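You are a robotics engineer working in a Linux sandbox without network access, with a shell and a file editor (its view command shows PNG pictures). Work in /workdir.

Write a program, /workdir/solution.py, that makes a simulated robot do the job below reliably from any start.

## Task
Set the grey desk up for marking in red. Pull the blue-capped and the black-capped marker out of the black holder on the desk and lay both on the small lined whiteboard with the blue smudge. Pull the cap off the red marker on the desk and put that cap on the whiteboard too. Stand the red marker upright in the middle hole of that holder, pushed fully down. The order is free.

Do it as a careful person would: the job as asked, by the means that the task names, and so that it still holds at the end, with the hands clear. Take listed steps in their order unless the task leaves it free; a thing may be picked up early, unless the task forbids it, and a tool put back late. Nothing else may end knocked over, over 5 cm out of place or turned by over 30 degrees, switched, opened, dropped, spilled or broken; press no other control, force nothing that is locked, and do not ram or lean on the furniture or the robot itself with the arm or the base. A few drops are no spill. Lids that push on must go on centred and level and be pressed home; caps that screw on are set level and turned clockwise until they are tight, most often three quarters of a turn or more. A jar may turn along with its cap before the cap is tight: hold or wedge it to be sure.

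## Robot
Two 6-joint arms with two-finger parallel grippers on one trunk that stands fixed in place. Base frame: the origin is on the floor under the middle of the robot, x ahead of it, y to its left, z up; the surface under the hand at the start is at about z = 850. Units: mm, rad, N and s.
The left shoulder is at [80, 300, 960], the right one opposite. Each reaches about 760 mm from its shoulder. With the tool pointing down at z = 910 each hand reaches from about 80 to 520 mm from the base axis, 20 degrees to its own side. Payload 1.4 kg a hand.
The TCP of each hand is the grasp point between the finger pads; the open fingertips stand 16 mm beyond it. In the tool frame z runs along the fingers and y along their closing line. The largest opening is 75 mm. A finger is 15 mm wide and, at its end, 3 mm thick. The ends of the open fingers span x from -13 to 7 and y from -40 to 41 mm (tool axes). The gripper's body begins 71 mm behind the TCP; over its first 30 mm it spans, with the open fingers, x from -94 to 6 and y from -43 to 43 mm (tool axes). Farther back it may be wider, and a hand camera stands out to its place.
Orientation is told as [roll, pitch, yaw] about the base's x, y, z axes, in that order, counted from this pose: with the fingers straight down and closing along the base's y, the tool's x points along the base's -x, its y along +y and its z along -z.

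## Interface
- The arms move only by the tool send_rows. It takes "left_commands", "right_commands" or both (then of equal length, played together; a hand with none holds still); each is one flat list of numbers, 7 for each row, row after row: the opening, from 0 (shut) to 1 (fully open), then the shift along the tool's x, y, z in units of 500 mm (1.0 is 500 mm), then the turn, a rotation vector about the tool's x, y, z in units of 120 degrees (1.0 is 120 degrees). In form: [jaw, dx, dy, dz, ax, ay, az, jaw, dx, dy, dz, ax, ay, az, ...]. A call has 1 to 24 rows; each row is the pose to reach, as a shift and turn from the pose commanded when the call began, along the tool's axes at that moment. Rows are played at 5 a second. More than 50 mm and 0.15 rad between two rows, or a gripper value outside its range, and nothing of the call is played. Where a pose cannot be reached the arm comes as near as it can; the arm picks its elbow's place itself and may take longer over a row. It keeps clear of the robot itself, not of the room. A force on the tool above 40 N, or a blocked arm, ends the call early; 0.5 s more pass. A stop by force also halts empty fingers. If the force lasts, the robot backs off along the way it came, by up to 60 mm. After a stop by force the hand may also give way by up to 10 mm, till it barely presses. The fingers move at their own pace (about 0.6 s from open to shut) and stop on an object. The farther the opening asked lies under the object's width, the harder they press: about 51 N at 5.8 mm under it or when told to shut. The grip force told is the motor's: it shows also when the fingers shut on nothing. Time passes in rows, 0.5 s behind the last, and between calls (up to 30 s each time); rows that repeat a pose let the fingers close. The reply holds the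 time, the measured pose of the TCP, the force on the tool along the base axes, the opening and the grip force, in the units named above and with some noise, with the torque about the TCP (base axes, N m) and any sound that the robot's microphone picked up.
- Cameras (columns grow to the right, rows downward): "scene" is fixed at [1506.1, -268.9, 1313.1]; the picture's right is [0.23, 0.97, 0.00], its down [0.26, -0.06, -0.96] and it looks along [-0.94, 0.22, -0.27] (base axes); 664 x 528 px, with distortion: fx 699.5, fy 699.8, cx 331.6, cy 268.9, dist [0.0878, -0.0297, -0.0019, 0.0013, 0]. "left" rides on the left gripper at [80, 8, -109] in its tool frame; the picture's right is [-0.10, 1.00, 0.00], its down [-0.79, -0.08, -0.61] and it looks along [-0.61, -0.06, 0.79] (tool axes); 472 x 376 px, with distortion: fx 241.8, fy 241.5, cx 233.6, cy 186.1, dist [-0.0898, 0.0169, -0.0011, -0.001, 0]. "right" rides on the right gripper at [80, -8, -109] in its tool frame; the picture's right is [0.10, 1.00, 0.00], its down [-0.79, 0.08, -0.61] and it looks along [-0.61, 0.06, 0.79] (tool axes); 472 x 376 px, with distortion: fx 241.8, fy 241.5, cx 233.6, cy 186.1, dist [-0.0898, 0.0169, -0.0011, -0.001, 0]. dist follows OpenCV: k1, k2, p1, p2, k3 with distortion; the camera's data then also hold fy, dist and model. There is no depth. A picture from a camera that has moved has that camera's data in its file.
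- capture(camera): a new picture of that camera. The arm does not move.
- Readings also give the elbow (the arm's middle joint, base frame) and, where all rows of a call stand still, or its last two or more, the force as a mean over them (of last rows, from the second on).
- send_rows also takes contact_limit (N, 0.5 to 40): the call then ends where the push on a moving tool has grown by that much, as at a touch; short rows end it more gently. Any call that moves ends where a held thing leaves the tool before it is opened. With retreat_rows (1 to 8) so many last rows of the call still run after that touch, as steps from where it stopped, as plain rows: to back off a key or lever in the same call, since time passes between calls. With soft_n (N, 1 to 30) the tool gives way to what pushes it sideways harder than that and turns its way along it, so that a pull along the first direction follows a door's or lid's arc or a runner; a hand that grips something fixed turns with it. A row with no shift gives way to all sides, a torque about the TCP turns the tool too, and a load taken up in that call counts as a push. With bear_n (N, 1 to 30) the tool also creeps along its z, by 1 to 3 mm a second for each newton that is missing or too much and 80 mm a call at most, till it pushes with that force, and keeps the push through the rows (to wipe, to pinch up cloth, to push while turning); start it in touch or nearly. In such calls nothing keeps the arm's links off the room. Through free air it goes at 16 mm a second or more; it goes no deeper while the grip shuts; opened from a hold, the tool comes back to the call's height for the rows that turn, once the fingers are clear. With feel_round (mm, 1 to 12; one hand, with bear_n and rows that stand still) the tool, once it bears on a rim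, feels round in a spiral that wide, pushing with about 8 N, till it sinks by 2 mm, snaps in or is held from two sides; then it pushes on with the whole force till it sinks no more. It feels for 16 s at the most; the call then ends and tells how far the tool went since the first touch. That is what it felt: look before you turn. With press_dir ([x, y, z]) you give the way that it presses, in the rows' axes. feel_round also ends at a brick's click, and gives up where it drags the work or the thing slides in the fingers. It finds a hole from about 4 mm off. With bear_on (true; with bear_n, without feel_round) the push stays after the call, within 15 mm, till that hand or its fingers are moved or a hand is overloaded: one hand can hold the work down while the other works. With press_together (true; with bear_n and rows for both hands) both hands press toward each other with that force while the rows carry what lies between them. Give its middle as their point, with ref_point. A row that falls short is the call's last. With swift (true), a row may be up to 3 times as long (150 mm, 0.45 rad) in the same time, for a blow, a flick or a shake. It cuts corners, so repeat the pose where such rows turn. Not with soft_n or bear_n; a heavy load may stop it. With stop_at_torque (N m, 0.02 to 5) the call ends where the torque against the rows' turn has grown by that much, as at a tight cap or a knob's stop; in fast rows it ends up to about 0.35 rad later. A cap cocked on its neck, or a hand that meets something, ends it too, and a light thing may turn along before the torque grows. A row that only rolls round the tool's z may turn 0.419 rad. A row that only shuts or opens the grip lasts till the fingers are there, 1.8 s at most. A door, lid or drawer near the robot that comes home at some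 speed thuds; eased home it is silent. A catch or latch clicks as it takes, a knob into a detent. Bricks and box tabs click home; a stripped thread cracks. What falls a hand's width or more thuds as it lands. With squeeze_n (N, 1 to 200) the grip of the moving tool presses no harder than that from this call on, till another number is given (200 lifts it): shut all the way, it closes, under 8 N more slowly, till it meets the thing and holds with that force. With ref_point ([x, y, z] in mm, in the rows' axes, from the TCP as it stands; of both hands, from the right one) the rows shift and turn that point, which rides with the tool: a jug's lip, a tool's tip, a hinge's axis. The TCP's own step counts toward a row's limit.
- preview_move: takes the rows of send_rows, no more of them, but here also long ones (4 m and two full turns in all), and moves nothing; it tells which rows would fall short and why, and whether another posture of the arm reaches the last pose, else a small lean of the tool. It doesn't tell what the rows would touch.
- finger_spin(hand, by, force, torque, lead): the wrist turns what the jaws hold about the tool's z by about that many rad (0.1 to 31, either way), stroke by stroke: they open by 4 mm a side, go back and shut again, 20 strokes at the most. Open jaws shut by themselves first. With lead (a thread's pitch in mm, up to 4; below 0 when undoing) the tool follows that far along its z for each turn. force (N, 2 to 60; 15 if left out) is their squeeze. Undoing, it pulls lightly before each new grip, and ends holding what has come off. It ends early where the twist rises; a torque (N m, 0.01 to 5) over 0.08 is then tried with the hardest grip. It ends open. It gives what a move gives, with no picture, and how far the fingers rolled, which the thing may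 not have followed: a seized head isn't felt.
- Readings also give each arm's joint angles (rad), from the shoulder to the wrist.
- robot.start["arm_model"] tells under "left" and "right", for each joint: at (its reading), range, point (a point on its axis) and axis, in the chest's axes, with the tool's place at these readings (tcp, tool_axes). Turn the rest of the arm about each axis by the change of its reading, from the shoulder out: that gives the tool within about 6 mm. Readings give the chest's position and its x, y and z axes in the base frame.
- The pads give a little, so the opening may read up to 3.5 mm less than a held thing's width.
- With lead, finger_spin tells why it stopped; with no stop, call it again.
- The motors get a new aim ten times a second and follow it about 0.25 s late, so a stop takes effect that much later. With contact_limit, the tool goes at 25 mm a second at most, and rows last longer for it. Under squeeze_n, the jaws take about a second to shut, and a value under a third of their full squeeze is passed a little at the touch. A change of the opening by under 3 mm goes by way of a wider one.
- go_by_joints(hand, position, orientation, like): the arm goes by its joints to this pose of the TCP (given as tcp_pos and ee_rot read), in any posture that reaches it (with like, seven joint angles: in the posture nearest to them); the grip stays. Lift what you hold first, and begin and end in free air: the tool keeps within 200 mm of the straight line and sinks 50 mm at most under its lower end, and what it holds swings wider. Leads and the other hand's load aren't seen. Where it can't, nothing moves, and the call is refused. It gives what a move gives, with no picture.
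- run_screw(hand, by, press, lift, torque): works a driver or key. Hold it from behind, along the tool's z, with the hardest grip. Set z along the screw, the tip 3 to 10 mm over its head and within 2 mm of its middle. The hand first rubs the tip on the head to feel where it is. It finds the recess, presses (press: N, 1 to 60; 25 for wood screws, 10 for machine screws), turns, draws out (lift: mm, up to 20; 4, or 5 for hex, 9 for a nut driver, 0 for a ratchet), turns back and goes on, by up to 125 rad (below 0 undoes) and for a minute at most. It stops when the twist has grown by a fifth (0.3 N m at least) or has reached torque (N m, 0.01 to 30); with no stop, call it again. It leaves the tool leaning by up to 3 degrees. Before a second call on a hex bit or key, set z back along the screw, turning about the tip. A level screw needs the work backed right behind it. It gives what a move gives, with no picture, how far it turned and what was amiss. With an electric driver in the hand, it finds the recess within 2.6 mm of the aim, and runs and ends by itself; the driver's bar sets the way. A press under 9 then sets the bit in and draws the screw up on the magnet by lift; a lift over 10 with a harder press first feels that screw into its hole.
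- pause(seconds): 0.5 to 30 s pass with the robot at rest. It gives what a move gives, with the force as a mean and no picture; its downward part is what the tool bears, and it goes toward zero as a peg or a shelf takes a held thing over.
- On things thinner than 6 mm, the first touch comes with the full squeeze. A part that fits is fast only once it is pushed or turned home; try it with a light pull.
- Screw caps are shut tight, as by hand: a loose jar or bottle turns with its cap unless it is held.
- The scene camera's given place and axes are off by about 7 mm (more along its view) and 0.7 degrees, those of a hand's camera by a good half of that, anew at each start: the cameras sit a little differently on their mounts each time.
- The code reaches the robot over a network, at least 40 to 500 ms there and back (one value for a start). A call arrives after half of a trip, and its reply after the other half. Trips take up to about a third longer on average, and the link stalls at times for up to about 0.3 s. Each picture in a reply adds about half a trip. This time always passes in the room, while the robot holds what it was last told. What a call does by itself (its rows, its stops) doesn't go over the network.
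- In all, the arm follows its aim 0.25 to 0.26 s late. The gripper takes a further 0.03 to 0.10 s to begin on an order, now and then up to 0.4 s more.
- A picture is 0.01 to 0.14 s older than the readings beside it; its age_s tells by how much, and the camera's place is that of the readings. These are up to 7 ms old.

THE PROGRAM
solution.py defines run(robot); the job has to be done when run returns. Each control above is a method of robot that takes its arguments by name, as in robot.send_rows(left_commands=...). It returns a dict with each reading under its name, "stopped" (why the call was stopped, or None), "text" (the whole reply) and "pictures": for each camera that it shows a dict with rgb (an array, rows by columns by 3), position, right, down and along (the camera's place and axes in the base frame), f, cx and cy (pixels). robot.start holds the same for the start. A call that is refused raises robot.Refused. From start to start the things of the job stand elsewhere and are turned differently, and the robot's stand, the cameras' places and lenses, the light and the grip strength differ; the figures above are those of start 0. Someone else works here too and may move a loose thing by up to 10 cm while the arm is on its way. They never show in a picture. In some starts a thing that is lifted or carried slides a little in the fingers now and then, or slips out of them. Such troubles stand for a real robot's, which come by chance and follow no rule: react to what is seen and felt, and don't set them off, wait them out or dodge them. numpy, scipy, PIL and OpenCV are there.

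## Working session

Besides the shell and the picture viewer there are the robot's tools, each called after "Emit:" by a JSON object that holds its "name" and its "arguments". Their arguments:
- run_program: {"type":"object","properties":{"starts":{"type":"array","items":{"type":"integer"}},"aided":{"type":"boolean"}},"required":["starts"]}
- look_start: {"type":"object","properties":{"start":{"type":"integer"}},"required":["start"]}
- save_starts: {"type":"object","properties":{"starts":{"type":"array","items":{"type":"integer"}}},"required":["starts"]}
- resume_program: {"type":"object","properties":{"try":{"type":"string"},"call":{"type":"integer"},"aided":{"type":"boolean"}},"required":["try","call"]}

Start 0 reads:
t: 0.0
left_tcp_pos: [398.7, 302.7, 885.9]
left_ee_rot: [0.007, -0.009, -0.002]
left_wrist_force: [0.6, 0.9, 0.3]
left_ft_torque: [0.04, 0.0, 0.0]
left_finger_gap: 74.6
left_grip_force: 0.0
left_joint angles: [-0.003, 0.464, 0.0, 1.627, 1.044, 1.578, -0.005]
left_elbow: [196.0, 299.8, 1198.7]
right_tcp_pos: [397.8, -302.2, 884.4]
right_ee_rot: [-0.002, -0.004, 0.002]
right_wrist_force: [-0.6, -0.1, -0.5]
right_ft_torque: [-0.03, 0.0, 0.03]
right_finger_gap: 75.2
right_grip_force: 0.1
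right_joint angles: [-0.005, 0.468, 0.0, 1.628, 1.042, 1.573, -0.007]
right_elbow: [197.7, -302.3, 1196.2]
chest position: [-0.2, 0.0, 960.0]
chest axes: [[1.0, 0.0, 0.0], [0.0, 1.0, 0.0], [0.0, 0.0, 1.0]]
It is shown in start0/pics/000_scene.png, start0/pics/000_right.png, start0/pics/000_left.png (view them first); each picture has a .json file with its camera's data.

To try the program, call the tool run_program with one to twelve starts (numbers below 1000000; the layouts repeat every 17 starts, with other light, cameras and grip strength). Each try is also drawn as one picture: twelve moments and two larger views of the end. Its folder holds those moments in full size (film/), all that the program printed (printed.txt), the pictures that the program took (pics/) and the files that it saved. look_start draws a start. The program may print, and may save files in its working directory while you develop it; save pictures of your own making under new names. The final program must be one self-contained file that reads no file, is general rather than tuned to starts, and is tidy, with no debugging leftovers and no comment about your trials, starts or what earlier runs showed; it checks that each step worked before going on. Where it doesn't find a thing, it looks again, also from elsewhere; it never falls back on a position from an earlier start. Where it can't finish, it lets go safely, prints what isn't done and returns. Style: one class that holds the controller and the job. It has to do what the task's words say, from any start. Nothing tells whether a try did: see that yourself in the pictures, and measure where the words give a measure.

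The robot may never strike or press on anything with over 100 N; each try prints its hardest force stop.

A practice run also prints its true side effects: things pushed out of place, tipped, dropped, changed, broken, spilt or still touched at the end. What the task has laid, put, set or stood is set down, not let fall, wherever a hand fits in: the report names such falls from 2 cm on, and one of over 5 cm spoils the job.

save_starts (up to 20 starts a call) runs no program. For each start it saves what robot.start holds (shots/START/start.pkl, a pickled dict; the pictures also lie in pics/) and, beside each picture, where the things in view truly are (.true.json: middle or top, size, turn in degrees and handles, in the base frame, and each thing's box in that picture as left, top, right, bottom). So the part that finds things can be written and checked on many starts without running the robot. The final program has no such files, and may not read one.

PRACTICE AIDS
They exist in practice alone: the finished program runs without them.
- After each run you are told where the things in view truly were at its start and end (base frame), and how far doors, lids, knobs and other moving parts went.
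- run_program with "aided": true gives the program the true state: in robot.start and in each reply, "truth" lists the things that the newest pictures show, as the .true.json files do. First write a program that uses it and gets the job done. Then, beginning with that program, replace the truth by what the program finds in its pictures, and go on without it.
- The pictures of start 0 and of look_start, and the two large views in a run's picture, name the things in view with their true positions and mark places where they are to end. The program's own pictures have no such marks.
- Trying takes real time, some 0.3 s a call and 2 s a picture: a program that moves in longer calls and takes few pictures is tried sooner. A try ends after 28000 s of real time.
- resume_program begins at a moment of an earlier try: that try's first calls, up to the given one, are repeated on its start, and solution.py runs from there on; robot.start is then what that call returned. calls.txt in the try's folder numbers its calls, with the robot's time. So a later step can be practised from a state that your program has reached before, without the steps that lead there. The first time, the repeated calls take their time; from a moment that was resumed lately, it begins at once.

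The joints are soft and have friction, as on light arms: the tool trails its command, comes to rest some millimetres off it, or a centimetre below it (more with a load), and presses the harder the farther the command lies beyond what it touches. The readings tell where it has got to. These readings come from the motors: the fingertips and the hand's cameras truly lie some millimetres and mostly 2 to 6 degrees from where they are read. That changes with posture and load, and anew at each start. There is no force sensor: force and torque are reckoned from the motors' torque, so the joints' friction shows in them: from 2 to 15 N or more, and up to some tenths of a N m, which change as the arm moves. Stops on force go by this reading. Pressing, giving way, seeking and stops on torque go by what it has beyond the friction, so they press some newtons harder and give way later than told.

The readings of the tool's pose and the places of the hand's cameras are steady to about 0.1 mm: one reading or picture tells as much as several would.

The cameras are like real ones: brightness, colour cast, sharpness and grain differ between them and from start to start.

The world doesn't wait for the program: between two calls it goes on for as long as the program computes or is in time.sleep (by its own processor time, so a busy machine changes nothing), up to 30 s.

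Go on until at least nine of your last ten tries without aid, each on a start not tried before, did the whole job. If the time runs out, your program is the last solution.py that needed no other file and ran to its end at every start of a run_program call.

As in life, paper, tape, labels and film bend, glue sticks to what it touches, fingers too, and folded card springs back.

```bash
cd /workdir; ls -laR . | head -50; cat start0/pics/*.json; nproc; python3 -V; pip list 2>/dev/null
```

```text
.:
total 16
drwxr-xr-x  4 agent agent 4096 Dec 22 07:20 .
drwxr-xr-x 22 root  root  4096 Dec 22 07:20 ..
drwxr-xr-x  2 agent agent 4096 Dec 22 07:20 pics
drwxr-xr-x  3 agent agent 4096 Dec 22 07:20 start0

./pics:
total 8
drwxr-xr-x 2 agent agent 4096 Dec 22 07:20 .
drwxr-xr-x 4 agent agent 4096 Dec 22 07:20 ..

./start0:
total 12
drwxr-xr-x 3 agent agent 4096 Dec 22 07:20 .
drwxr-xr-x 4 agent agent 4096 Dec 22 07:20 ..
drwxr-xr-x 2 agent agent 4096 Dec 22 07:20 pics

./start0/pics:
total 816
drwxr-xr-x 2 agent agent   4096 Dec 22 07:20 .
drwxr-xr-x 3 agent agent   4096 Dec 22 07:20 ..
-rw-r--r-- 1 agent agent    275 Jan  1  1970 000_left.json
-rw-r--r-- 1 agent agent 208866 Jan  1  1970 000_left.png
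-rw-r--r-- 1 agent agent    274 Jan  1  1970 000_right.json
-rw-r--r-- 1 agent agent 207744 Jan  1  1970 000_right.png
-rw-r--r-- 1 agent agent    276 Jan  1  1970 000_scene.json
-rw-r--r-- 1 agent agent 395940 Jan  1  1970 000_scene.png
{"position": [318.1, 310.3, 995.3], "right": [0.0978, 0.9952, 0.0081], "down": [0.7812, -0.0819, 0.6187], "along": [0.6164, -0.0542, -0.7856], "f": 241.8, "cx": 233.6, "cy": 186.1, "fy": 241.5, "dist": [-0.0898, 0.0169, -0.0011, -0.001, 0], "model": "radial", "age_s": 0.047}{"position": [317.3, -309.9, 993.8], "right": [-0.0992, 0.995, -0.0024], "down": [0.7848, 0.0798, 0.6146], "along": [0.6118, 0.0591, -0.7889], "f": 241.8, "cx": 233.6, "cy": 186.1, "fy": 241.5, "dist": [-0.0898, 0.0169, -0.0011, -0.001, 0], "model": "radial", "age_s": 0.05}{"position": [1506.1, -268.9, 1313.1], "right": [0.2259, 0.9742, 0.0], "down": [0.2582, -0.0599, -0.9642], "along": [-0.9393, 0.2178, -0.2651], "f": 699.5, "cx": 331.6, "cy": 268.9, "fy": 699.8, "dist": [0.0878, -0.0297, -0.0019, 0.0013, 0], "model": "radial", "age_s": 0.072}2
Python 3.13.15
```

View /workdir/start0/pics/000_scene.png

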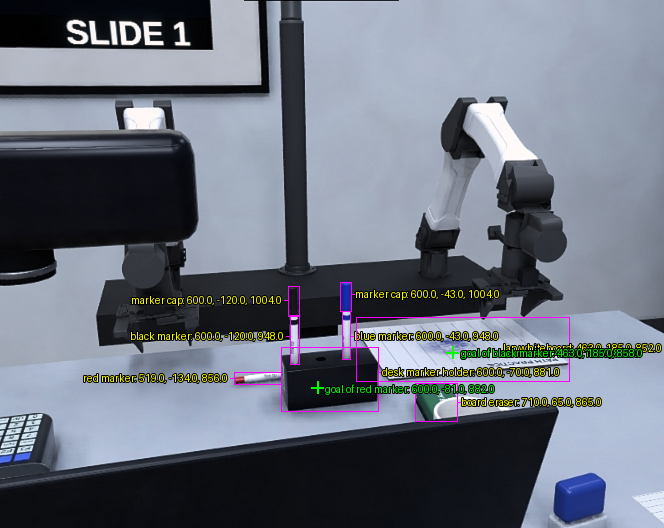

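View /workdir/start0/pics/000_right.png

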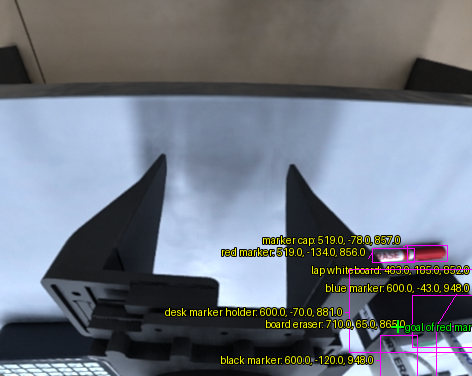

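View /workdir/start0/pics/000_left.png

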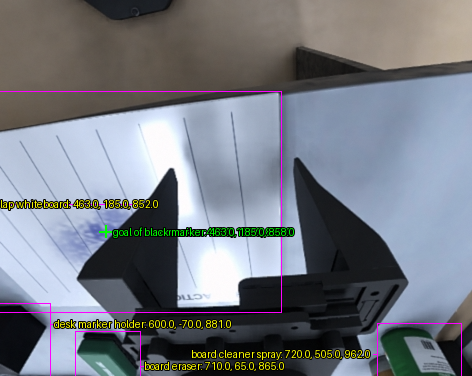

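Emit:
{"name": "save_starts", "arguments": {"starts": [0,1,2,3,4,5,6,7,8,9,10,11,12,13,14,15,16]}}

```text
shots/0: start.pkl, pics/000_scene.true.json, pics/000_right.true.json, pics/000_left.true.json
shots/1: start.pkl, pics/000_scene.true.json, pics/000_right.true.json, pics/000_left.true.json
shots/2: start.pkl, pics/000_scene.true.json, pics/000_right.true.json, pics/000_left.true.json
shots/3: start.pkl, pics/000_scene.true.json, pics/000_right.true.json, pics/000_left.true.json
shots/4: start.pkl, pics/000_scene.true.json, pics/000_right.true.json, pics/000_left.true.json
shots/5: start.pkl, pics/000_scene.true.json, pics/000_right.true.json, pics/000_left.true.json
shots/6: start.pkl, pics/000_scene.true.json, pics/000_right.true.json, pics/000_left.true.json
shots/7: start.pkl, pics/000_scene.true.json, pics/000_right.true.json, pics/000_left.true.json
shots/8: start.pkl, pics/000_scene.true.json, pics/000_right.true.json, pics/000_left.true.json
shots/9: start.pkl, pics/000_scene.true.json, pics/000_right.true.json, pics/000_left.true.json
shots/10: start.pkl, pics/000_scene.true.json, pics/000_right.true.json, pics/000_left.true.json
shots/11: start.pkl, pics/000_scene.true.json, pics/000_right.true.json, pics/000_left.true.json
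shots/12: start.pkl, pics/000_scene.true.json, pics/000_right.true.json, pics/000_left.true.json
shots/13: start.pkl, pics/000_scene.true.json, pics/000_right.true.json, pics/000_left.true.json
shots/14: start.pkl, pics/000_scene.true.json, pics/000_right.true.json, pics/000_left.true.json
shots/15: start.pkl, pics/000_scene.true.json, pics/000_right.true.json, pics/000_left.true.json
shots/16: start.pkl, pics/000_scene.true.json, pics/000_right.true.json, pics/000_left.true.json
```

```bash
cd /workdir; ls shots/0 shots/0/pics; cat shots/0/pics/000_scene.true.json; echo; python3 -c "
import pickle
d=pickle.load(open('shots/0/start.pkl','rb'))
for k,v in d.items():
    if k=='pictures':
        for c,p in v.items(): print(c,{a:(b if a!='rgb' else b.shape) for a,b in p.items()})
    else: print(k,repr(v))
"
```

```text
shots/0:
pics
start.pkl

shots/0/pics:
000_left.json
000_left.png
000_left.true.json
000_right.json
000_right.png
000_right.true.json
000_scene.json
000_scene.png
000_scene.true.json
{"time_s": 0.0, "things": [{"name": "blue marker", "centre": [600.0, -43.0, 948.0], "size": [11.0, 11.0, 132.0], "yaw": -90.0, "tilt": 0, "foot_top_z": [882.0, 1014.0], "box": [342, 311, 350, 359]}, {"name": "lap whiteboard", "centre": [463.0, 185.0, 852.0], "size": [300.0, 220.0, 5.0], "yaw": -92.0, "tilt": 0, "foot_top_z": [850.0, 855.0], "box": [356, 317, 569, 381]}, {"name": "black marker", "centre": [600.0, -120.0, 948.0], "size": [11.0, 11.0, 132.0], "yaw": -50.0, "tilt": 0, "foot_top_z": [882.0, 1014.0], "box": [290, 315, 299, 364]}, {"name": "red marker", "centre": [519.0, -134.0, 856.0], "size": [11.0, 11.0, 132.0], "yaw": 0.0, "tilt": 89, "foot_top_z": [848.0, 864.0], "box": [234, 372, 281, 384]}, {"name": "lap whiteboard", "top": [463.0, 185.0, 855.0], "size": [280.0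, 200.0], "yaw": -92.0}, {"name": "desk marker holder second hole", "top": [600.0, -81.0, 882.0], "size": [14.0, 14.0], "yaw": -90.0}, {"name": "marker cap", "centre": [519.0, -78.0, 857.0], "size": [13.0, 13.0, 40.0], "yaw": 0.0, "tilt": 89, "foot_top_z": [847.0, 866.0]}, {"name": "marker cap", "centre": [600.0, -120.0, 1004.0], "size": [13.0, 13.0, 40.0], "yaw": -50.0, "tilt": 0, "foot_top_z": [984.0, 1024.0], "box": [288, 286, 299, 316]}, {"name": "desk marker holder", "centre": [600.0, -70.0, 881.0], "size": [132.0, 60.0, 62.0], "yaw": -90.0, "tilt": 0, "foot_top_z": [850.0, 912.0], "box": [281, 347, 378, 411]}, {"name": "marker cap", "centre": [600.0, -43.0, 1004.0], "size": [13.0, 13.0, 40.0], "yaw": -90.0, "tilt": 0, "foot_top_z": [984.0, 1024.0], "box": [340, 282, 351, 311]}, {"name": "board cleaner spray", "centre": [720.0, 505.0, 962.0], "size": [99.0, 52.0, 225.0], "yaw": 60.0, "tilt": 0, "foot_top_z": [850.0, 1075.0]}, {"name": "board eraser", "centre": [710.0, 65.0, 865.0], "size": [125.0, 48.0, 30.0], "yaw": -6.0, "tilt": 0, "foot_top_z": [850.0, 880.0], "box": [415, 383, 457, 421]}]}
stopped None
text 't: 0.0\nleft_tcp_pos: [398.7, 302.7, 885.9]\nleft_ee_rot: [0.007, -0.009, -0.002]\nleft_wrist_force: [0.6, 0.9, 0.3]\nleft_ft_torque: [0.04, 0.0, 0.0]\nleft_finger_gap: 74.6\nleft_grip_force: 0.0\nleft_joint angles: [-0.003, 0.464, 0.0, 1.627, 1.044, 1.578, -0.005]\nleft_elbow: [196.0, 299.8, 1198.7]\nright_tcp_pos: [397.8, -302.2, 884.4]\nright_ee_rot: [-0.002, -0.004, 0.002]\nright_wrist_force: [-0.6, -0.1, -0.5]\nright_ft_torque: [-0.03, 0.0, 0.03]\nright_finger_gap: 75.2\nright_grip_force: 0.1\nright_joint angles: [-0.005, 0.468, 0.0, 1.628, 1.042, 1.573, -0.007]\nright_elbow: [197.7, -302.3, 1196.2]\nchest position: [-0.2, 0.0, 960.0]\nchest axes: [[1.0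, 0.0, 0.0], [0.0, 1.0, 0.0], [0.0, 0.0, 1.0]]'
t 0.0
left_tcp_pos [398.7, 302.7, 885.9]
left_ee_rot [0.007, -0.009, -0.002]
left_wrist_force [0.6, 0.9, 0.3]
left_ft_torque [0.04, 0.0, 0.0]
left_finger_gap 74.6
left_grip_force 0.0
left_joint angles [-0.003, 0.464, 0.0, 1.627, 1.044, 1.578, -0.005]
left_elbow [196.0, 299.8, 1198.7]
right_tcp_pos [397.8, -302.2, 884.4]
right_ee_rot [-0.002, -0.004, 0.002]
right_wrist_force [-0.6, -0.1, -0.5]
right_ft_torque [-0.03, 0.0, 0.03]
right_finger_gap 75.2
right_grip_force 0.1
right_joint angles [-0.005, 0.468, 0.0, 1.628, 1.042, 1.573, -0.007]
right_elbow [197.7, -302.3, 1196.2]
chest position [-0.2, 0.0, 960.0]
chest axes [[1.0, 0.0, 0.0], [0.0, 1.0, 0.0], [0.0, 0.0, 1.0]]
scene {'position': array([1506.1, -268.9, 1313.1]), 'right': array([0.2259, 0.9742, 0.    ]), 'down': array([ 0.2582, -0.0599, -0.9642]), 'along': array([-0.9393,  0.2178, -0.2651]), 'f': 699.5, 'cx': 331.6, 'cy': 268.9, 'fy': 699.8, 'dist': array([ 0.0878, -0.0297, -0.0019,  0.0013,  0.    ]), 'model': 'radial', 'age_s': 0.072, 'rgb': (528, 664, 3)}
right {'position': array([ 317.3, -309.9,  993.8]), 'right': array([-0.0992,  0.995 , -0.0024]), 'down': array([0.7848, 0.0798, 0.6146]), 'along': array([ 0.6118,  0.0591, -0.7889]), 'f': 241.8, 'cx': 233.6, 'cy': 186.1, 'fy': 241.5, 'dist': array([-0.0898,  0.0169, -0.0011, -0.001 ,  0.    ]), 'model': 'radial', 'age_s': 0.05, 'rgb': (376, 472, 3)}
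left {'position': array([318.1, 310.3, 995.3]), 'right': array([0.0978, 0.9952, 0.0081]), 'down': array([ 0.7812, -0.0819,  0.6187]), 'along': array([ 0.6164, -0.0542, -0.7856]), 'f': 241.8, 'cx': 233.6, 'cy': 186.1, 'fy': 241.5, 'dist': array([-0.0898,  0.0169, -0.0011, -0.001 ,  0.    ]), 'model': 'radial', 'age_s': 0.047, 'rgb': (376, 472, 3)}
arm_model {'left': {'at': [-0.00401, 0.46373, 0.0, 1.62612, 1.04301, 1.57848, -0.00506], 'range': [[-2.58309, 3.01942], [-1.53589, 2.05949], [0.0, 0.0], [0.03491, 3.05433], [-1.53589, 1.53589], [0.03491, 3.10669], [-2.05949, 2.05949]], 'point': [[60.0, 300.0, -40.9], [80.0, 300.1, 0.0], [80.0, 300.1, 0.0], [198.1, 300.5, 236.1], [440.6, 301.5, 166.7], [480.7, 301.7, 93.0], [441.5, 301.8, 57.4]], 'axis': [[0.0, 0.0, -1.0], [-0.0039, 1.0, 0.0], [0.0, 0.0, 0.0], [-0.0039, 1.0, 0.0], [-0.0039, 1.0, 0.0], [1.0, 0.0039, 0.0088], [-0.0087, -0.0077, 0.9999]], 'slides': [False, False, False, False, False, False, False], 'tcp': [398.7, 302.8, -74.0], 'tool_axes': [[-1.0, 0.0011, -0.0087], [0.0011, 1.0, 0.0077], [0.0087, 0.0077, -0.9999]]}, 'right': {'at': [-0.00524, 0.46757, 0.0, 1.62839, 1.04249, 1.57254, -0.00611], 'range': [[-2.58309, 3.01942], [-1.53589, 2.05949], [0.0, 0.0], [0.03491, 3.05433], [-1.53589, 1.53589], [0.03491, 3.10669], [-2.05949, 2.05949]], 'point': [[60.0, -300.0, -40.9], [80.0, -300.1, 0.0], [80.0, -300.1, 0.0], [199.0, -300.7, 235.7], [441.0, -302.0, 164.8], [480.8, -302.2, 90.9], [441.4, -302.0, 55.5]], 'axis': [[0.0, 0.0, 1.0], [0.0052, 1.0, 0.0], [0.0, 0.0, 0.0], [0.0052, 1.0, 0.0], [0.0052, 1.0, 0.0], [-1.0, 0.0052, -0.0031], [0.0031, -0.0018, -1.0]], 'slides': [False, False, False, False, False, False, False], 'tcp': [397.8, -302.3, -75.7], 'tool_axes': [[-1.0, -0.0009, -0.0031], [-0.0009, 1.0, -0.0018], [0.0031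, -0.0018, -1.0]]}}
```

```bash
cd /workdir; python3 -c "
import json,pickle
for s in range(17):
    print('--- start',s)
    seen={}
    for c in ['scene','left','right']:
        for t in json.load(open(f'shots/{s}/pics/000_{c}.true.json'))['things']:
            key=(t['name'],tuple(t.get('centre',t.get('top'))))
            seen.setdefault(key,t)
    for k,t in sorted(seen.items()):
        if 'top' in t and 'whiteboard' in k[0]: continue
        print('  ',k[0],k[1],t['size'],t['yaw'],t.get('tilt'))
    d=pickle.load(open(f'shots/{s}/start.pkl','rb'))
    print('   cam',d['pictures']['scene']['position'],d['pictures']['scene']['f'],d['left_tcp_pos'],d['right_tcp_pos'], d['chest position'])
"
python3 -c "
from PIL import Image
for k in range(3):
    im=Image.new('RGB',(664*3,528*2))
    for i in range(6):
        s=k*6+i
        if s<17: im.paste(Image.open(f'/workdir/shots/{s}/pics/000_scene.png'),(664*(i%3),528*(i//3)))
    im.save(f'/tmp/sc{k}.png')
"
```

```text
--- start 0
   black marker (600.0, -120.0, 948.0) [11.0, 11.0, 132.0] -50.0 0
   blue marker (600.0, -43.0, 948.0) [11.0, 11.0, 132.0] -90.0 0
   board cleaner spray (720.0, 505.0, 962.0) [99.0, 52.0, 225.0] 60.0 0
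   board eraser (710.0, 65.0, 865.0) [125.0, 48.0, 30.0] -6.0 0
   desk marker holder (600.0, -70.0, 881.0) [132.0, 60.0, 62.0] -90.0 0
   desk marker holder second hole (600.0, -81.0, 882.0) [14.0, 14.0] -90.0 None
   lap whiteboard (463.0, 185.0, 852.0) [300.0, 220.0, 5.0] -92.0 0
   marker cap (519.0, -78.0, 857.0) [13.0, 13.0, 40.0] 0.0 89
   marker cap (600.0, -120.0, 1004.0) [13.0, 13.0, 40.0] -50.0 0
   marker cap (600.0, -43.0, 1004.0) [13.0, 13.0, 40.0] -90.0 0
   red marker (519.0, -134.0, 856.0) [11.0, 11.0, 132.0] 0.0 89
   cam [1506.1 -268.9 1313.1] 699.5 [398.7, 302.7, 885.9] [397.8, -302.2, 884.4] [-0.2, 0.0, 960.0]
--- start 1
   black marker (600.0, -170.0, 948.0) [11.0, 11.0, 132.0] -50.0 0
   blue marker (600.0, -93.0, 948.0) [11.0, 11.0, 132.0] -90.0 0
   board cleaner spray (720.0, 455.0, 962.0) [99.0, 52.0, 225.0] 60.0 0
   board eraser (710.0, 15.0, 865.0) [125.0, 48.0, 30.0] -6.0 0
   desk marker holder (600.0, -120.0, 881.0) [132.0, 60.0, 62.0] -90.0 0
   desk marker holder second hole (600.0, -131.0, 882.0) [14.0, 14.0] -90.0 None
   lap whiteboard (468.0, 86.0, 852.0) [300.0, 220.0, 5.0] 2.0 0
   marker cap (519.0, -128.0, 857.0) [13.0, 13.0, 40.0] 0.0 89
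   marker cap (600.0, -170.0, 1004.0) [13.0, 13.0, 40.0] -50.0 0
   marker cap (600.0, -93.0, 1004.0) [13.0, 13.0, 40.0] -90.0 0
   red marker (519.0, -184.0, 856.0) [11.0, 11.0, 132.0] 0.0 89
   cam [1118.8 -297.4 1209.9] 679.9 [396.7, 299.9, 885.7] [399.0, -298.8, 884.9] [-0.0, 0.1, 960.2]
--- start 2
   black marker (550.0, -120.0, 948.0) [11.0, 11.0, 132.0] -50.0 0
   blue marker (550.0, -43.0, 948.0) [11.0, 11.0, 132.0] -90.0 0
   board cleaner spray (670.0, 505.0, 962.0) [99.0, 52.0, 225.0] 60.0 0
   board eraser (660.0, 65.0, 865.0) [125.0, 48.0, 30.0] -6.0 0
   desk marker holder (550.0, -70.0, 881.0) [132.0, 60.0, 62.0] -90.0 0
   desk marker holder second hole (550.0, -81.0, 882.0) [14.0, 14.0] -90.0 None
   lap whiteboard (442.0, 252.0, 852.0) [300.0, 220.0, 5.0] 2.0 0
   marker cap (469.0, -78.0, 857.0) [13.0, 13.0, 40.0] 0.0 89
   marker cap (550.0, -120.0, 1004.0) [13.0, 13.0, 40.0] -50.0 0
   marker cap (550.0, -43.0, 1004.0) [13.0, 13.0, 40.0] -90.0 0Traceback (most recent call last):
  File "<string>", line 12, in <module>
    print('  ',k[0],k[1],t['size'],t['yaw'],t.get('tilt'))
                         ~^^^^^^^^
KeyError: 'size'
```

View /tmp/sc0.png

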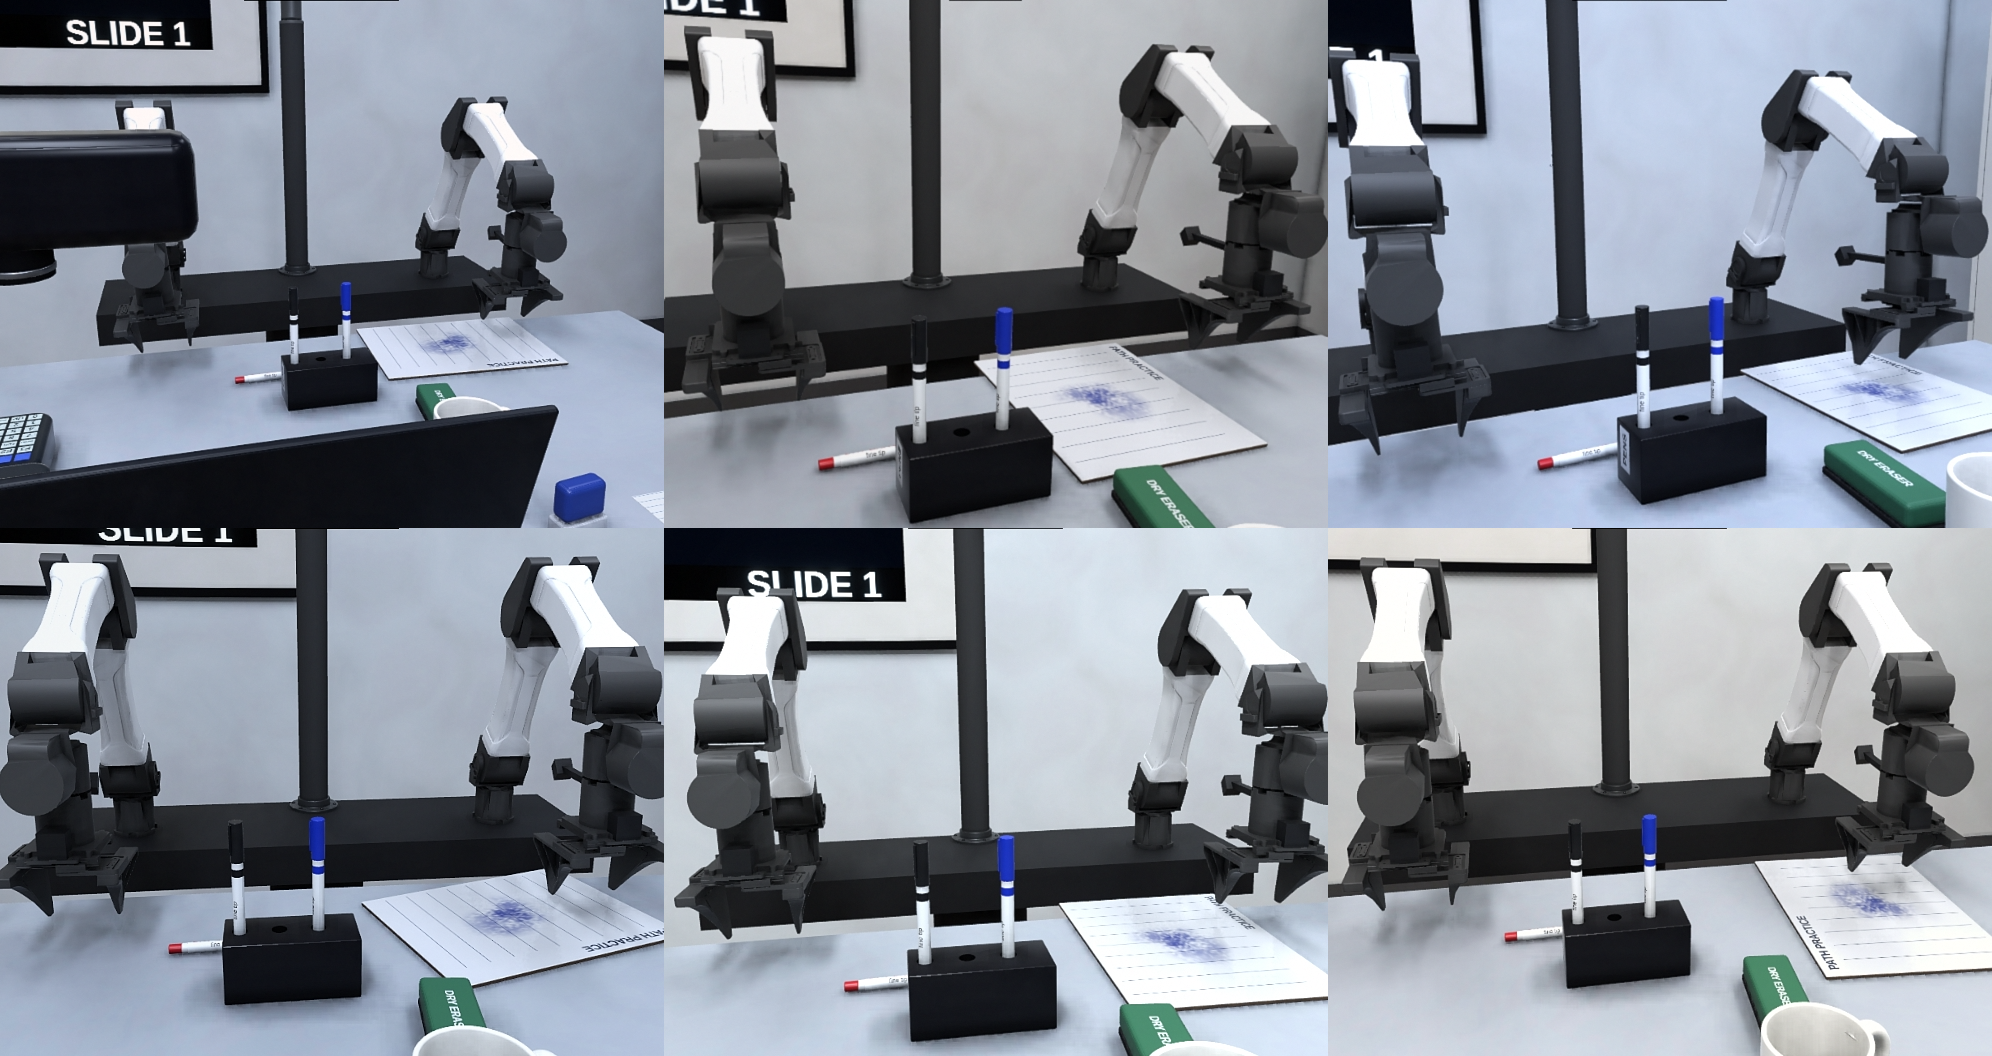

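```bash
cd /workdir; python3 -c "
import json,pickle
for s in range(17):
    print('--- start',s)
    seen={}
    for c in ['scene','left','right']:
        for t in json.load(open(f'shots/{s}/pics/000_{c}.true.json'))['things']:
            key=(t['name'],tuple(t.get('centre',t.get('top',[]))))
            seen.setdefault(key,t)
    for k,t in sorted(seen.items()):
        if 'top' in t and 'whiteboard' in k[0]: continue
        if k[0]=='marker cap' and k[1][2]>900: continue
        if 'size' not in t: print('   ',t); continue
        print('  ',k[0][:22],[int(x) for x in k[1]],int(t['yaw']), end=';')
    d=pickle.load(open(f'shots/{s}/start.pkl','rb'))
    print('\n   cam',d['pictures']['scene']['position'],d['pictures']['scene']['f'],d['left_tcp_pos'],d['right_tcp_pos'])
"

```

```text
--- start 0
   black marker [600, -120, 948] -50;   blue marker [600, -43, 948] -90;   board cleaner spray [720, 505, 962] 60;   board eraser [710, 65, 865] -6;   desk marker holder [600, -70, 881] -90;   desk marker holder sec [600, -81, 882] -90;   lap whiteboard [463, 185, 852] -92;   marker cap [519, -78, 857] 0;   red marker [519, -134, 856] 0;
   cam [1506.1 -268.9 1313.1] 699.5 [398.7, 302.7, 885.9] [397.8, -302.2, 884.4]
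--- start 1
   black marker [600, -170, 948] -50;   blue marker [600, -93, 948] -90;   board cleaner spray [720, 455, 962] 60;   board eraser [710, 15, 865] -6;   desk marker holder [600, -120, 881] -90;   desk marker holder sec [600, -131, 882] -90;   lap whiteboard [468, 86, 852] 2;   marker cap [519, -128, 857] 0;   red marker [519, -184, 856] 0;
   cam [1118.8 -297.4 1209.9] 679.9 [396.7, 299.9, 885.7] [399.0, -298.8, 884.9]
--- start 2
   black marker [550, -120, 948] -50;   blue marker [550, -43, 948] -90;   board cleaner spray [670, 505, 962] 60;   board eraser [660, 65, 865] -6;   desk marker holder [550, -70, 881] -90;   desk marker holder sec [550, -81, 882] -90;   lap whiteboard [442, 252, 852] 2;   marker cap [469, -78, 857] 0;    {'name': 'pendant reset key', 'centre': [702.0, -534.0, 897.0], 'handles': [[702.0, -534.0, 899.0]], 'moves': 'slides', 'axis': [0.0, 0.0, -1.0], 'now': -0.0, 'shut_open': [0.0, 2.0]}
   red marker [469, -134, 856] 0;   teach pendant [749, -513, 881] -89;   used paper cup [775, 510, 906] -90;
   cam [1121.3 -364.1 1160.3] 699.5 [395.7, 299.7, 888.5] [396.9, -301.8, 884.3]
--- start 3
   black marker [550, -120, 948] -50;   blue marker [550, -43, 948] -90;   board cleaner spray [670, 505, 962] 60;   board eraser [660, 65, 865] -6;   desk marker holder [550, -70, 881] -90;   desk marker holder sec [550, -81, 882] -90;   lap whiteboard [431, 202, 852] -73;   marker cap [469, -78, 857] 0;    {'name': 'pendant reset key', 'centre': [702.0, -534.0, 897.0], 'handles': [[702.0, -534.0, 899.0]], 'moves': 'slides', 'axis': [0.0, 0.0, -1.0], 'now': -0.0, 'shut_open': [0.0, 2.0]}
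   red marker [469, -134, 856] 0;   teach pendant [749, -513, 881] -89;   used paper cup [775, 510, 906] -90;
   cam [1189.   -92.5 1228.4] 699.5 [397.1, 299.3, 884.2] [395.9, -302.1, 884.1]
--- start 4
   black marker [600, -120, 948] -50;   blue marker [600, -43, 948] -90;   board cleaner spray [720, 505, 962] 60;   board eraser [710, 65, 865] -6;   desk marker holder [600, -70, 881] -90;   desk marker holder sec [600, -81, 882] -90;   lap whiteboard [466, 182, 852] 0;   marker cap [519, -78, 857] 0;    {'name': 'pendant reset key', 'centre': [752.0, -534.0, 897.0], 'handles': [[752.0, -534.0, 899.0]], 'moves': 'slides', 'axis': [0.0, 0.0, -1.0], 'now': -0.0, 'shut_open': [0.0, 2.0]}
   red marker [519, -134, 856] 0;
   cam [1193.6 -130.4 1178.5] 699.5 [397.2, 299.3, 885.1] [393.7, -299.3, 884.2]
--- start 5
   black marker [550, -120, 948] -50;   blue marker [550, -43, 948] -90;   board cleaner spray [670, 505, 962] 60;   board eraser [660, 65, 865] -6;   desk marker holder [550, -70, 881] -90;   desk marker holder sec [550, -81, 882] -90;   lap whiteboard [471, 255, 852] 176;   marker cap [469, -78, 857] 0;    {'name': 'pendant reset key', 'centre': [702.0, -534.0, 897.0], 'handles': [[702.0, -534.0, 899.0]], 'moves': 'slides', 'axis': [0.0, 0.0, -1.0], 'now': -0.0, 'shut_open': [0.0, 2.0]}
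   red marker [469, -134, 856] 0;   teach pendant [749, -513, 881] -89;   used paper cup [775, 510, 906] -90;
   cam [1208.8 -160.1 1270.2] 699.5 [397.7, 302.1, 885.0] [397.1, -301.0, 884.2]
--- start 6
   black marker [550, -120, 948] -50;   blue marker [550, -43, 948] -90;   board cleaner spray [670, 505, 962] 60;   board eraser [660, 65, 865] -6;   desk marker holder [550, -70, 881] -90;   desk marker holder sec [550, -81, 882] -90;   lap whiteboard [465, 188, 852] -93;   marker cap [469, -78, 857] 0;    {'name': 'pendant reset key', 'centre': [702.0, -534.0, 897.0], 'handles': [[702.0, -534.0, 899.0]], 'moves': 'slides', 'axis': [0.0, 0.0, -1.0], 'now': -0.0, 'shut_open': [0.0, 2.0]}
   red marker [469, -134, 856] 0;   teach pendant [749, -513, 881] -89;   used paper cup [775, 510, 906] -90;
   cam [1131.1 -295.7 1199.5] 699.5 [397.2, 299.9, 885.5] [397.4, -299.4, 884.3]
--- start 7
   black marker [550, -120, 948] -50;   blue marker [550, -43, 948] -90;   board cleaner spray [670, 505, 962] 60;   board eraser [660, 65, 865] -6;   desk marker holder [550, -70, 881] -90;   desk marker holder sec [550, -81, 882] -90;   lap whiteboard [438, 208, 852] -104;   marker cap [469, -78, 857] 0;    {'name': 'pendant reset key', 'centre': [702.0, -534.0, 897.0], 'handles': [[702.0, -534.0, 899.0]], 'moves': 'slides', 'axis': [0.0, 0.0, -1.0], 'now': -0.0, 'shut_open': [0.0, 2.0]}
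   red marker [469, -134, 856] 0;   teach pendant [749, -513, 881] -89;   used paper cup [775, 510, 906] -90;
   cam [1197.  -120.3 1184.6] 699.5 [397.2, 302.6, 885.2] [397.8, -302.6, 884.1]
--- start 8
   black marker [600, -170, 948] -50;   blue marker [600, -93, 948] -90;   board cleaner spray [720, 455, 962] 60;   board eraser [710, 15, 865] -6;   desk marker holder [600, -120, 881] -90;   desk marker holder sec [600, -131, 882] -90;   lap whiteboard [471, 176, 852] 104;   marker cap [519, -128, 857] 0;   red marker [519, -184, 856] 0;
   cam [1193.1 -199.5 1207.2] 699.5 [396.6, 303.0, 885.3] [397.6, -300.5, 884.6]
--- start 9
   black marker [550, -120, 948] -50;   blue marker [550, -43, 948] -90;   board cleaner spray [670, 505, 962] 60;   board eraser [660, 65, 865] -6;   desk marker holder [550, -70, 881] -90;   desk marker holder sec [550, -81, 882] -90;   lap whiteboard [458, 159, 852] -90;   marker cap [469, -78, 857] 0;    {'name': 'pendant reset key', 'centre': [702.0, -534.0, 897.0], 'handles': [[702.0, -534.0, 899.0]], 'moves': 'slides', 'axis': [0.0, 0.0, -1.0], 'now': -0.0, 'shut_open': [0.0, 2.0]}
   red marker [469, -134, 856] 0;   teach pendant [749, -513, 881] -89;   used paper cup [775, 510, 906] -90;
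   cam [1162.3  -15.5 1233.9] 699.5 [397.7, 302.8, 885.3] [396.7, -299.9, 884.2]
--- start 10
   black marker [600, -170, 948] -50;   blue marker [600, -93, 948] -90;   board cleaner spray [720, 455, 962] 60;   board eraser [710, 15, 865] -6;   desk marker holder [600, -120, 881] -90;   desk marker holder sec [600, -131, 882] -90;   lap whiteboard [472, 159, 852] 108;   red marker [519, -184, 856] 0;
   cam [1155.9 -231.2 1317.9] 699.5 [397.0, 301.0, 885.2] [398.2, -299.8, 884.6]
--- start 11
   black marker [600, -120, 948] -50;   blue marker [600, -43, 948] -90;   board cleaner spray [720, 505, 962] 60;   board eraser [710, 65, 865] -6;   desk marker holder [600, -70, 881] -90;   desk marker holder sec [600, -81, 882] -90;   lap whiteboard [470, 229, 852] 94;   marker cap [519, -78, 857] 0;    {'name': 'pendant reset key', 'centre': [752.0, -534.0, 897.0], 'handles': [[752.0, -534.0, 899.0]], 'moves': 'slides', 'axis': [0.0, 0.0, -1.0], 'now': -0.0, 'shut_open': [0.0, 2.0]}
   red marker [519, -134, 856] 0;
   cam [1189.3 -134.2 1298.6] 699.5 [397.7, 303.3, 884.8] [396.5, -302.4, 884.1]
--- start 12
   black marker [600, -120, 948] -50;   blue marker [600, -43, 948] -90;   board cleaner spray [720, 505, 962] 60;   board eraser [710, 65, 865] -6;   desk marker holder [600, -70, 881] -90;   desk marker holder sec [600, -81, 882] -90;   lap whiteboard [467, 208, 852] -71;   marker cap [519, -78, 857] 0;    {'name': 'pendant reset key', 'centre': [752.0, -534.0, 897.0], 'handles': [[752.0, -534.0, 899.0]], 'moves': 'slides', 'axis': [0.0, 0.0, -1.0], 'now': -0.0, 'shut_open': [0.0, 2.0]}
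   red marker [519, -134, 856] 0;
   cam [1233.   -93.7 1199.7] 699.5 [396.7, 297.1, 885.7] [397.8, -300.0, 884.4]
--- start 13
   black marker [550, -70, 948] -50;   blue marker [550, 7, 948] -90;   board cleaner spray [670, 555, 962] 60;   board eraser [660, 115, 865] -6;   desk marker holder [550, -20, 881] -90;   desk marker holder sec [550, -31, 882] -90;   lap whiteboard [456, 301, 852] -172;   marker cap [469, -28, 857] 0;    {'name': 'pendant reset key', 'centre': [702.0, -484.0, 897.0], 'handles': [[702.0, -484.0, 899.0]], 'moves': 'slides', 'axis': [0.0, 0.0, -1.0], 'now': -0.0, 'shut_open': [0.0, 2.0], 'box': [23, 479, 57, 494]}
   red marker [469, -84, 856] 0;   teach pendant [749, -463, 881] -89;
   cam [1466.9 -441.5 1379.4] 699.5 [397.9, 298.0, 885.5] [399.0, -299.8, 884.7]
--- start 14
   black marker [650, -120, 948] -50;   blue marker [650, -43, 948] -90;   board cleaner spray [770, 505, 962] 60;   board eraser [760, 65, 865] -6;   desk marker holder [650, -70, 881] -90;   desk marker holder sec [650, -81, 882] -90;   lap whiteboard [543, 171, 852] -87;   marker cap [569, -78, 857] 0;   red marker [569, -134, 856] 0;
   cam [1261.8  -54.  1220.2] 699.5 [400.7, 298.8, 889.6] [397.7, -300.1, 884.5]
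--- start 15
   black marker [550, -120, 948] -50;   blue marker [550, -43, 948] -90;   board cleaner spray [670, 505, 962] 60;   board eraser [660, 65, 865] -6;   desk marker holder [550, -70, 881] -90;   desk marker holder sec [550, -81, 882] -90;   lap whiteboard [397, 108, 852] 90;   marker cap [469, -78, 857] 0;    {'name': 'pendant reset key', 'centre': [702.0, -534.0, 897.0], 'handles': [[702.0, -534.0, 899.0]], 'moves': 'slides', 'axis': [0.0, 0.0, -1.0], 'now': -0.0, 'shut_open': [0.0, 2.0]}
   red marker [469, -134, 856] 0;   teach pendant [749, -513, 881] -89;   used paper cup [775, 510, 906] -90;
   cam [1074.  -197.7 1263.8] 699.5 [398.1, 302.5, 885.6] [398.8, -299.5, 884.3]
--- start 16
   black marker [600, -70, 948] -50;   blue marker [600, 7, 948] -90;   board cleaner spray [720, 555, 962] 60;    {'name': 'board cleaner spray trigger', 'centre': [705.0, 528.0, 1030.0], 'handles': [[701.0, 523.0, 1025.0]], 'moves': 'turns', 'axis': [0.87, -0.5, 0.0], 'pivot': [707.0, 532.0, 1053.0], 'now': -0.0, 'shut_open': [0.0, 20.0], 'box': [662, 314, 674, 344]}
   board eraser [710, 115, 865] -6;   desk marker holder [600, -20, 881] -90;   desk marker holder sec [600, -31, 882] -90;   lap whiteboard [478, 258, 852] -103;   marker cap [519, -28, 857] 0;    {'name': 'pendant reset key', 'centre': [752.0, -484.0, 897.0], 'handles': [[752.0, -484.0, 899.0]], 'moves': 'slides', 'axis': [0.0, 0.0, -1.0], 'now': -0.0, 'shut_open': [0.0, 2.0]}
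   red marker [519, -84, 856] 0;   teach pendant [799, -463, 881] -89;
   cam [1559.4   71.2 1458. ] 699.5 [396.6, 299.3, 885.1] [396.8, -303.0, 884.3]
```

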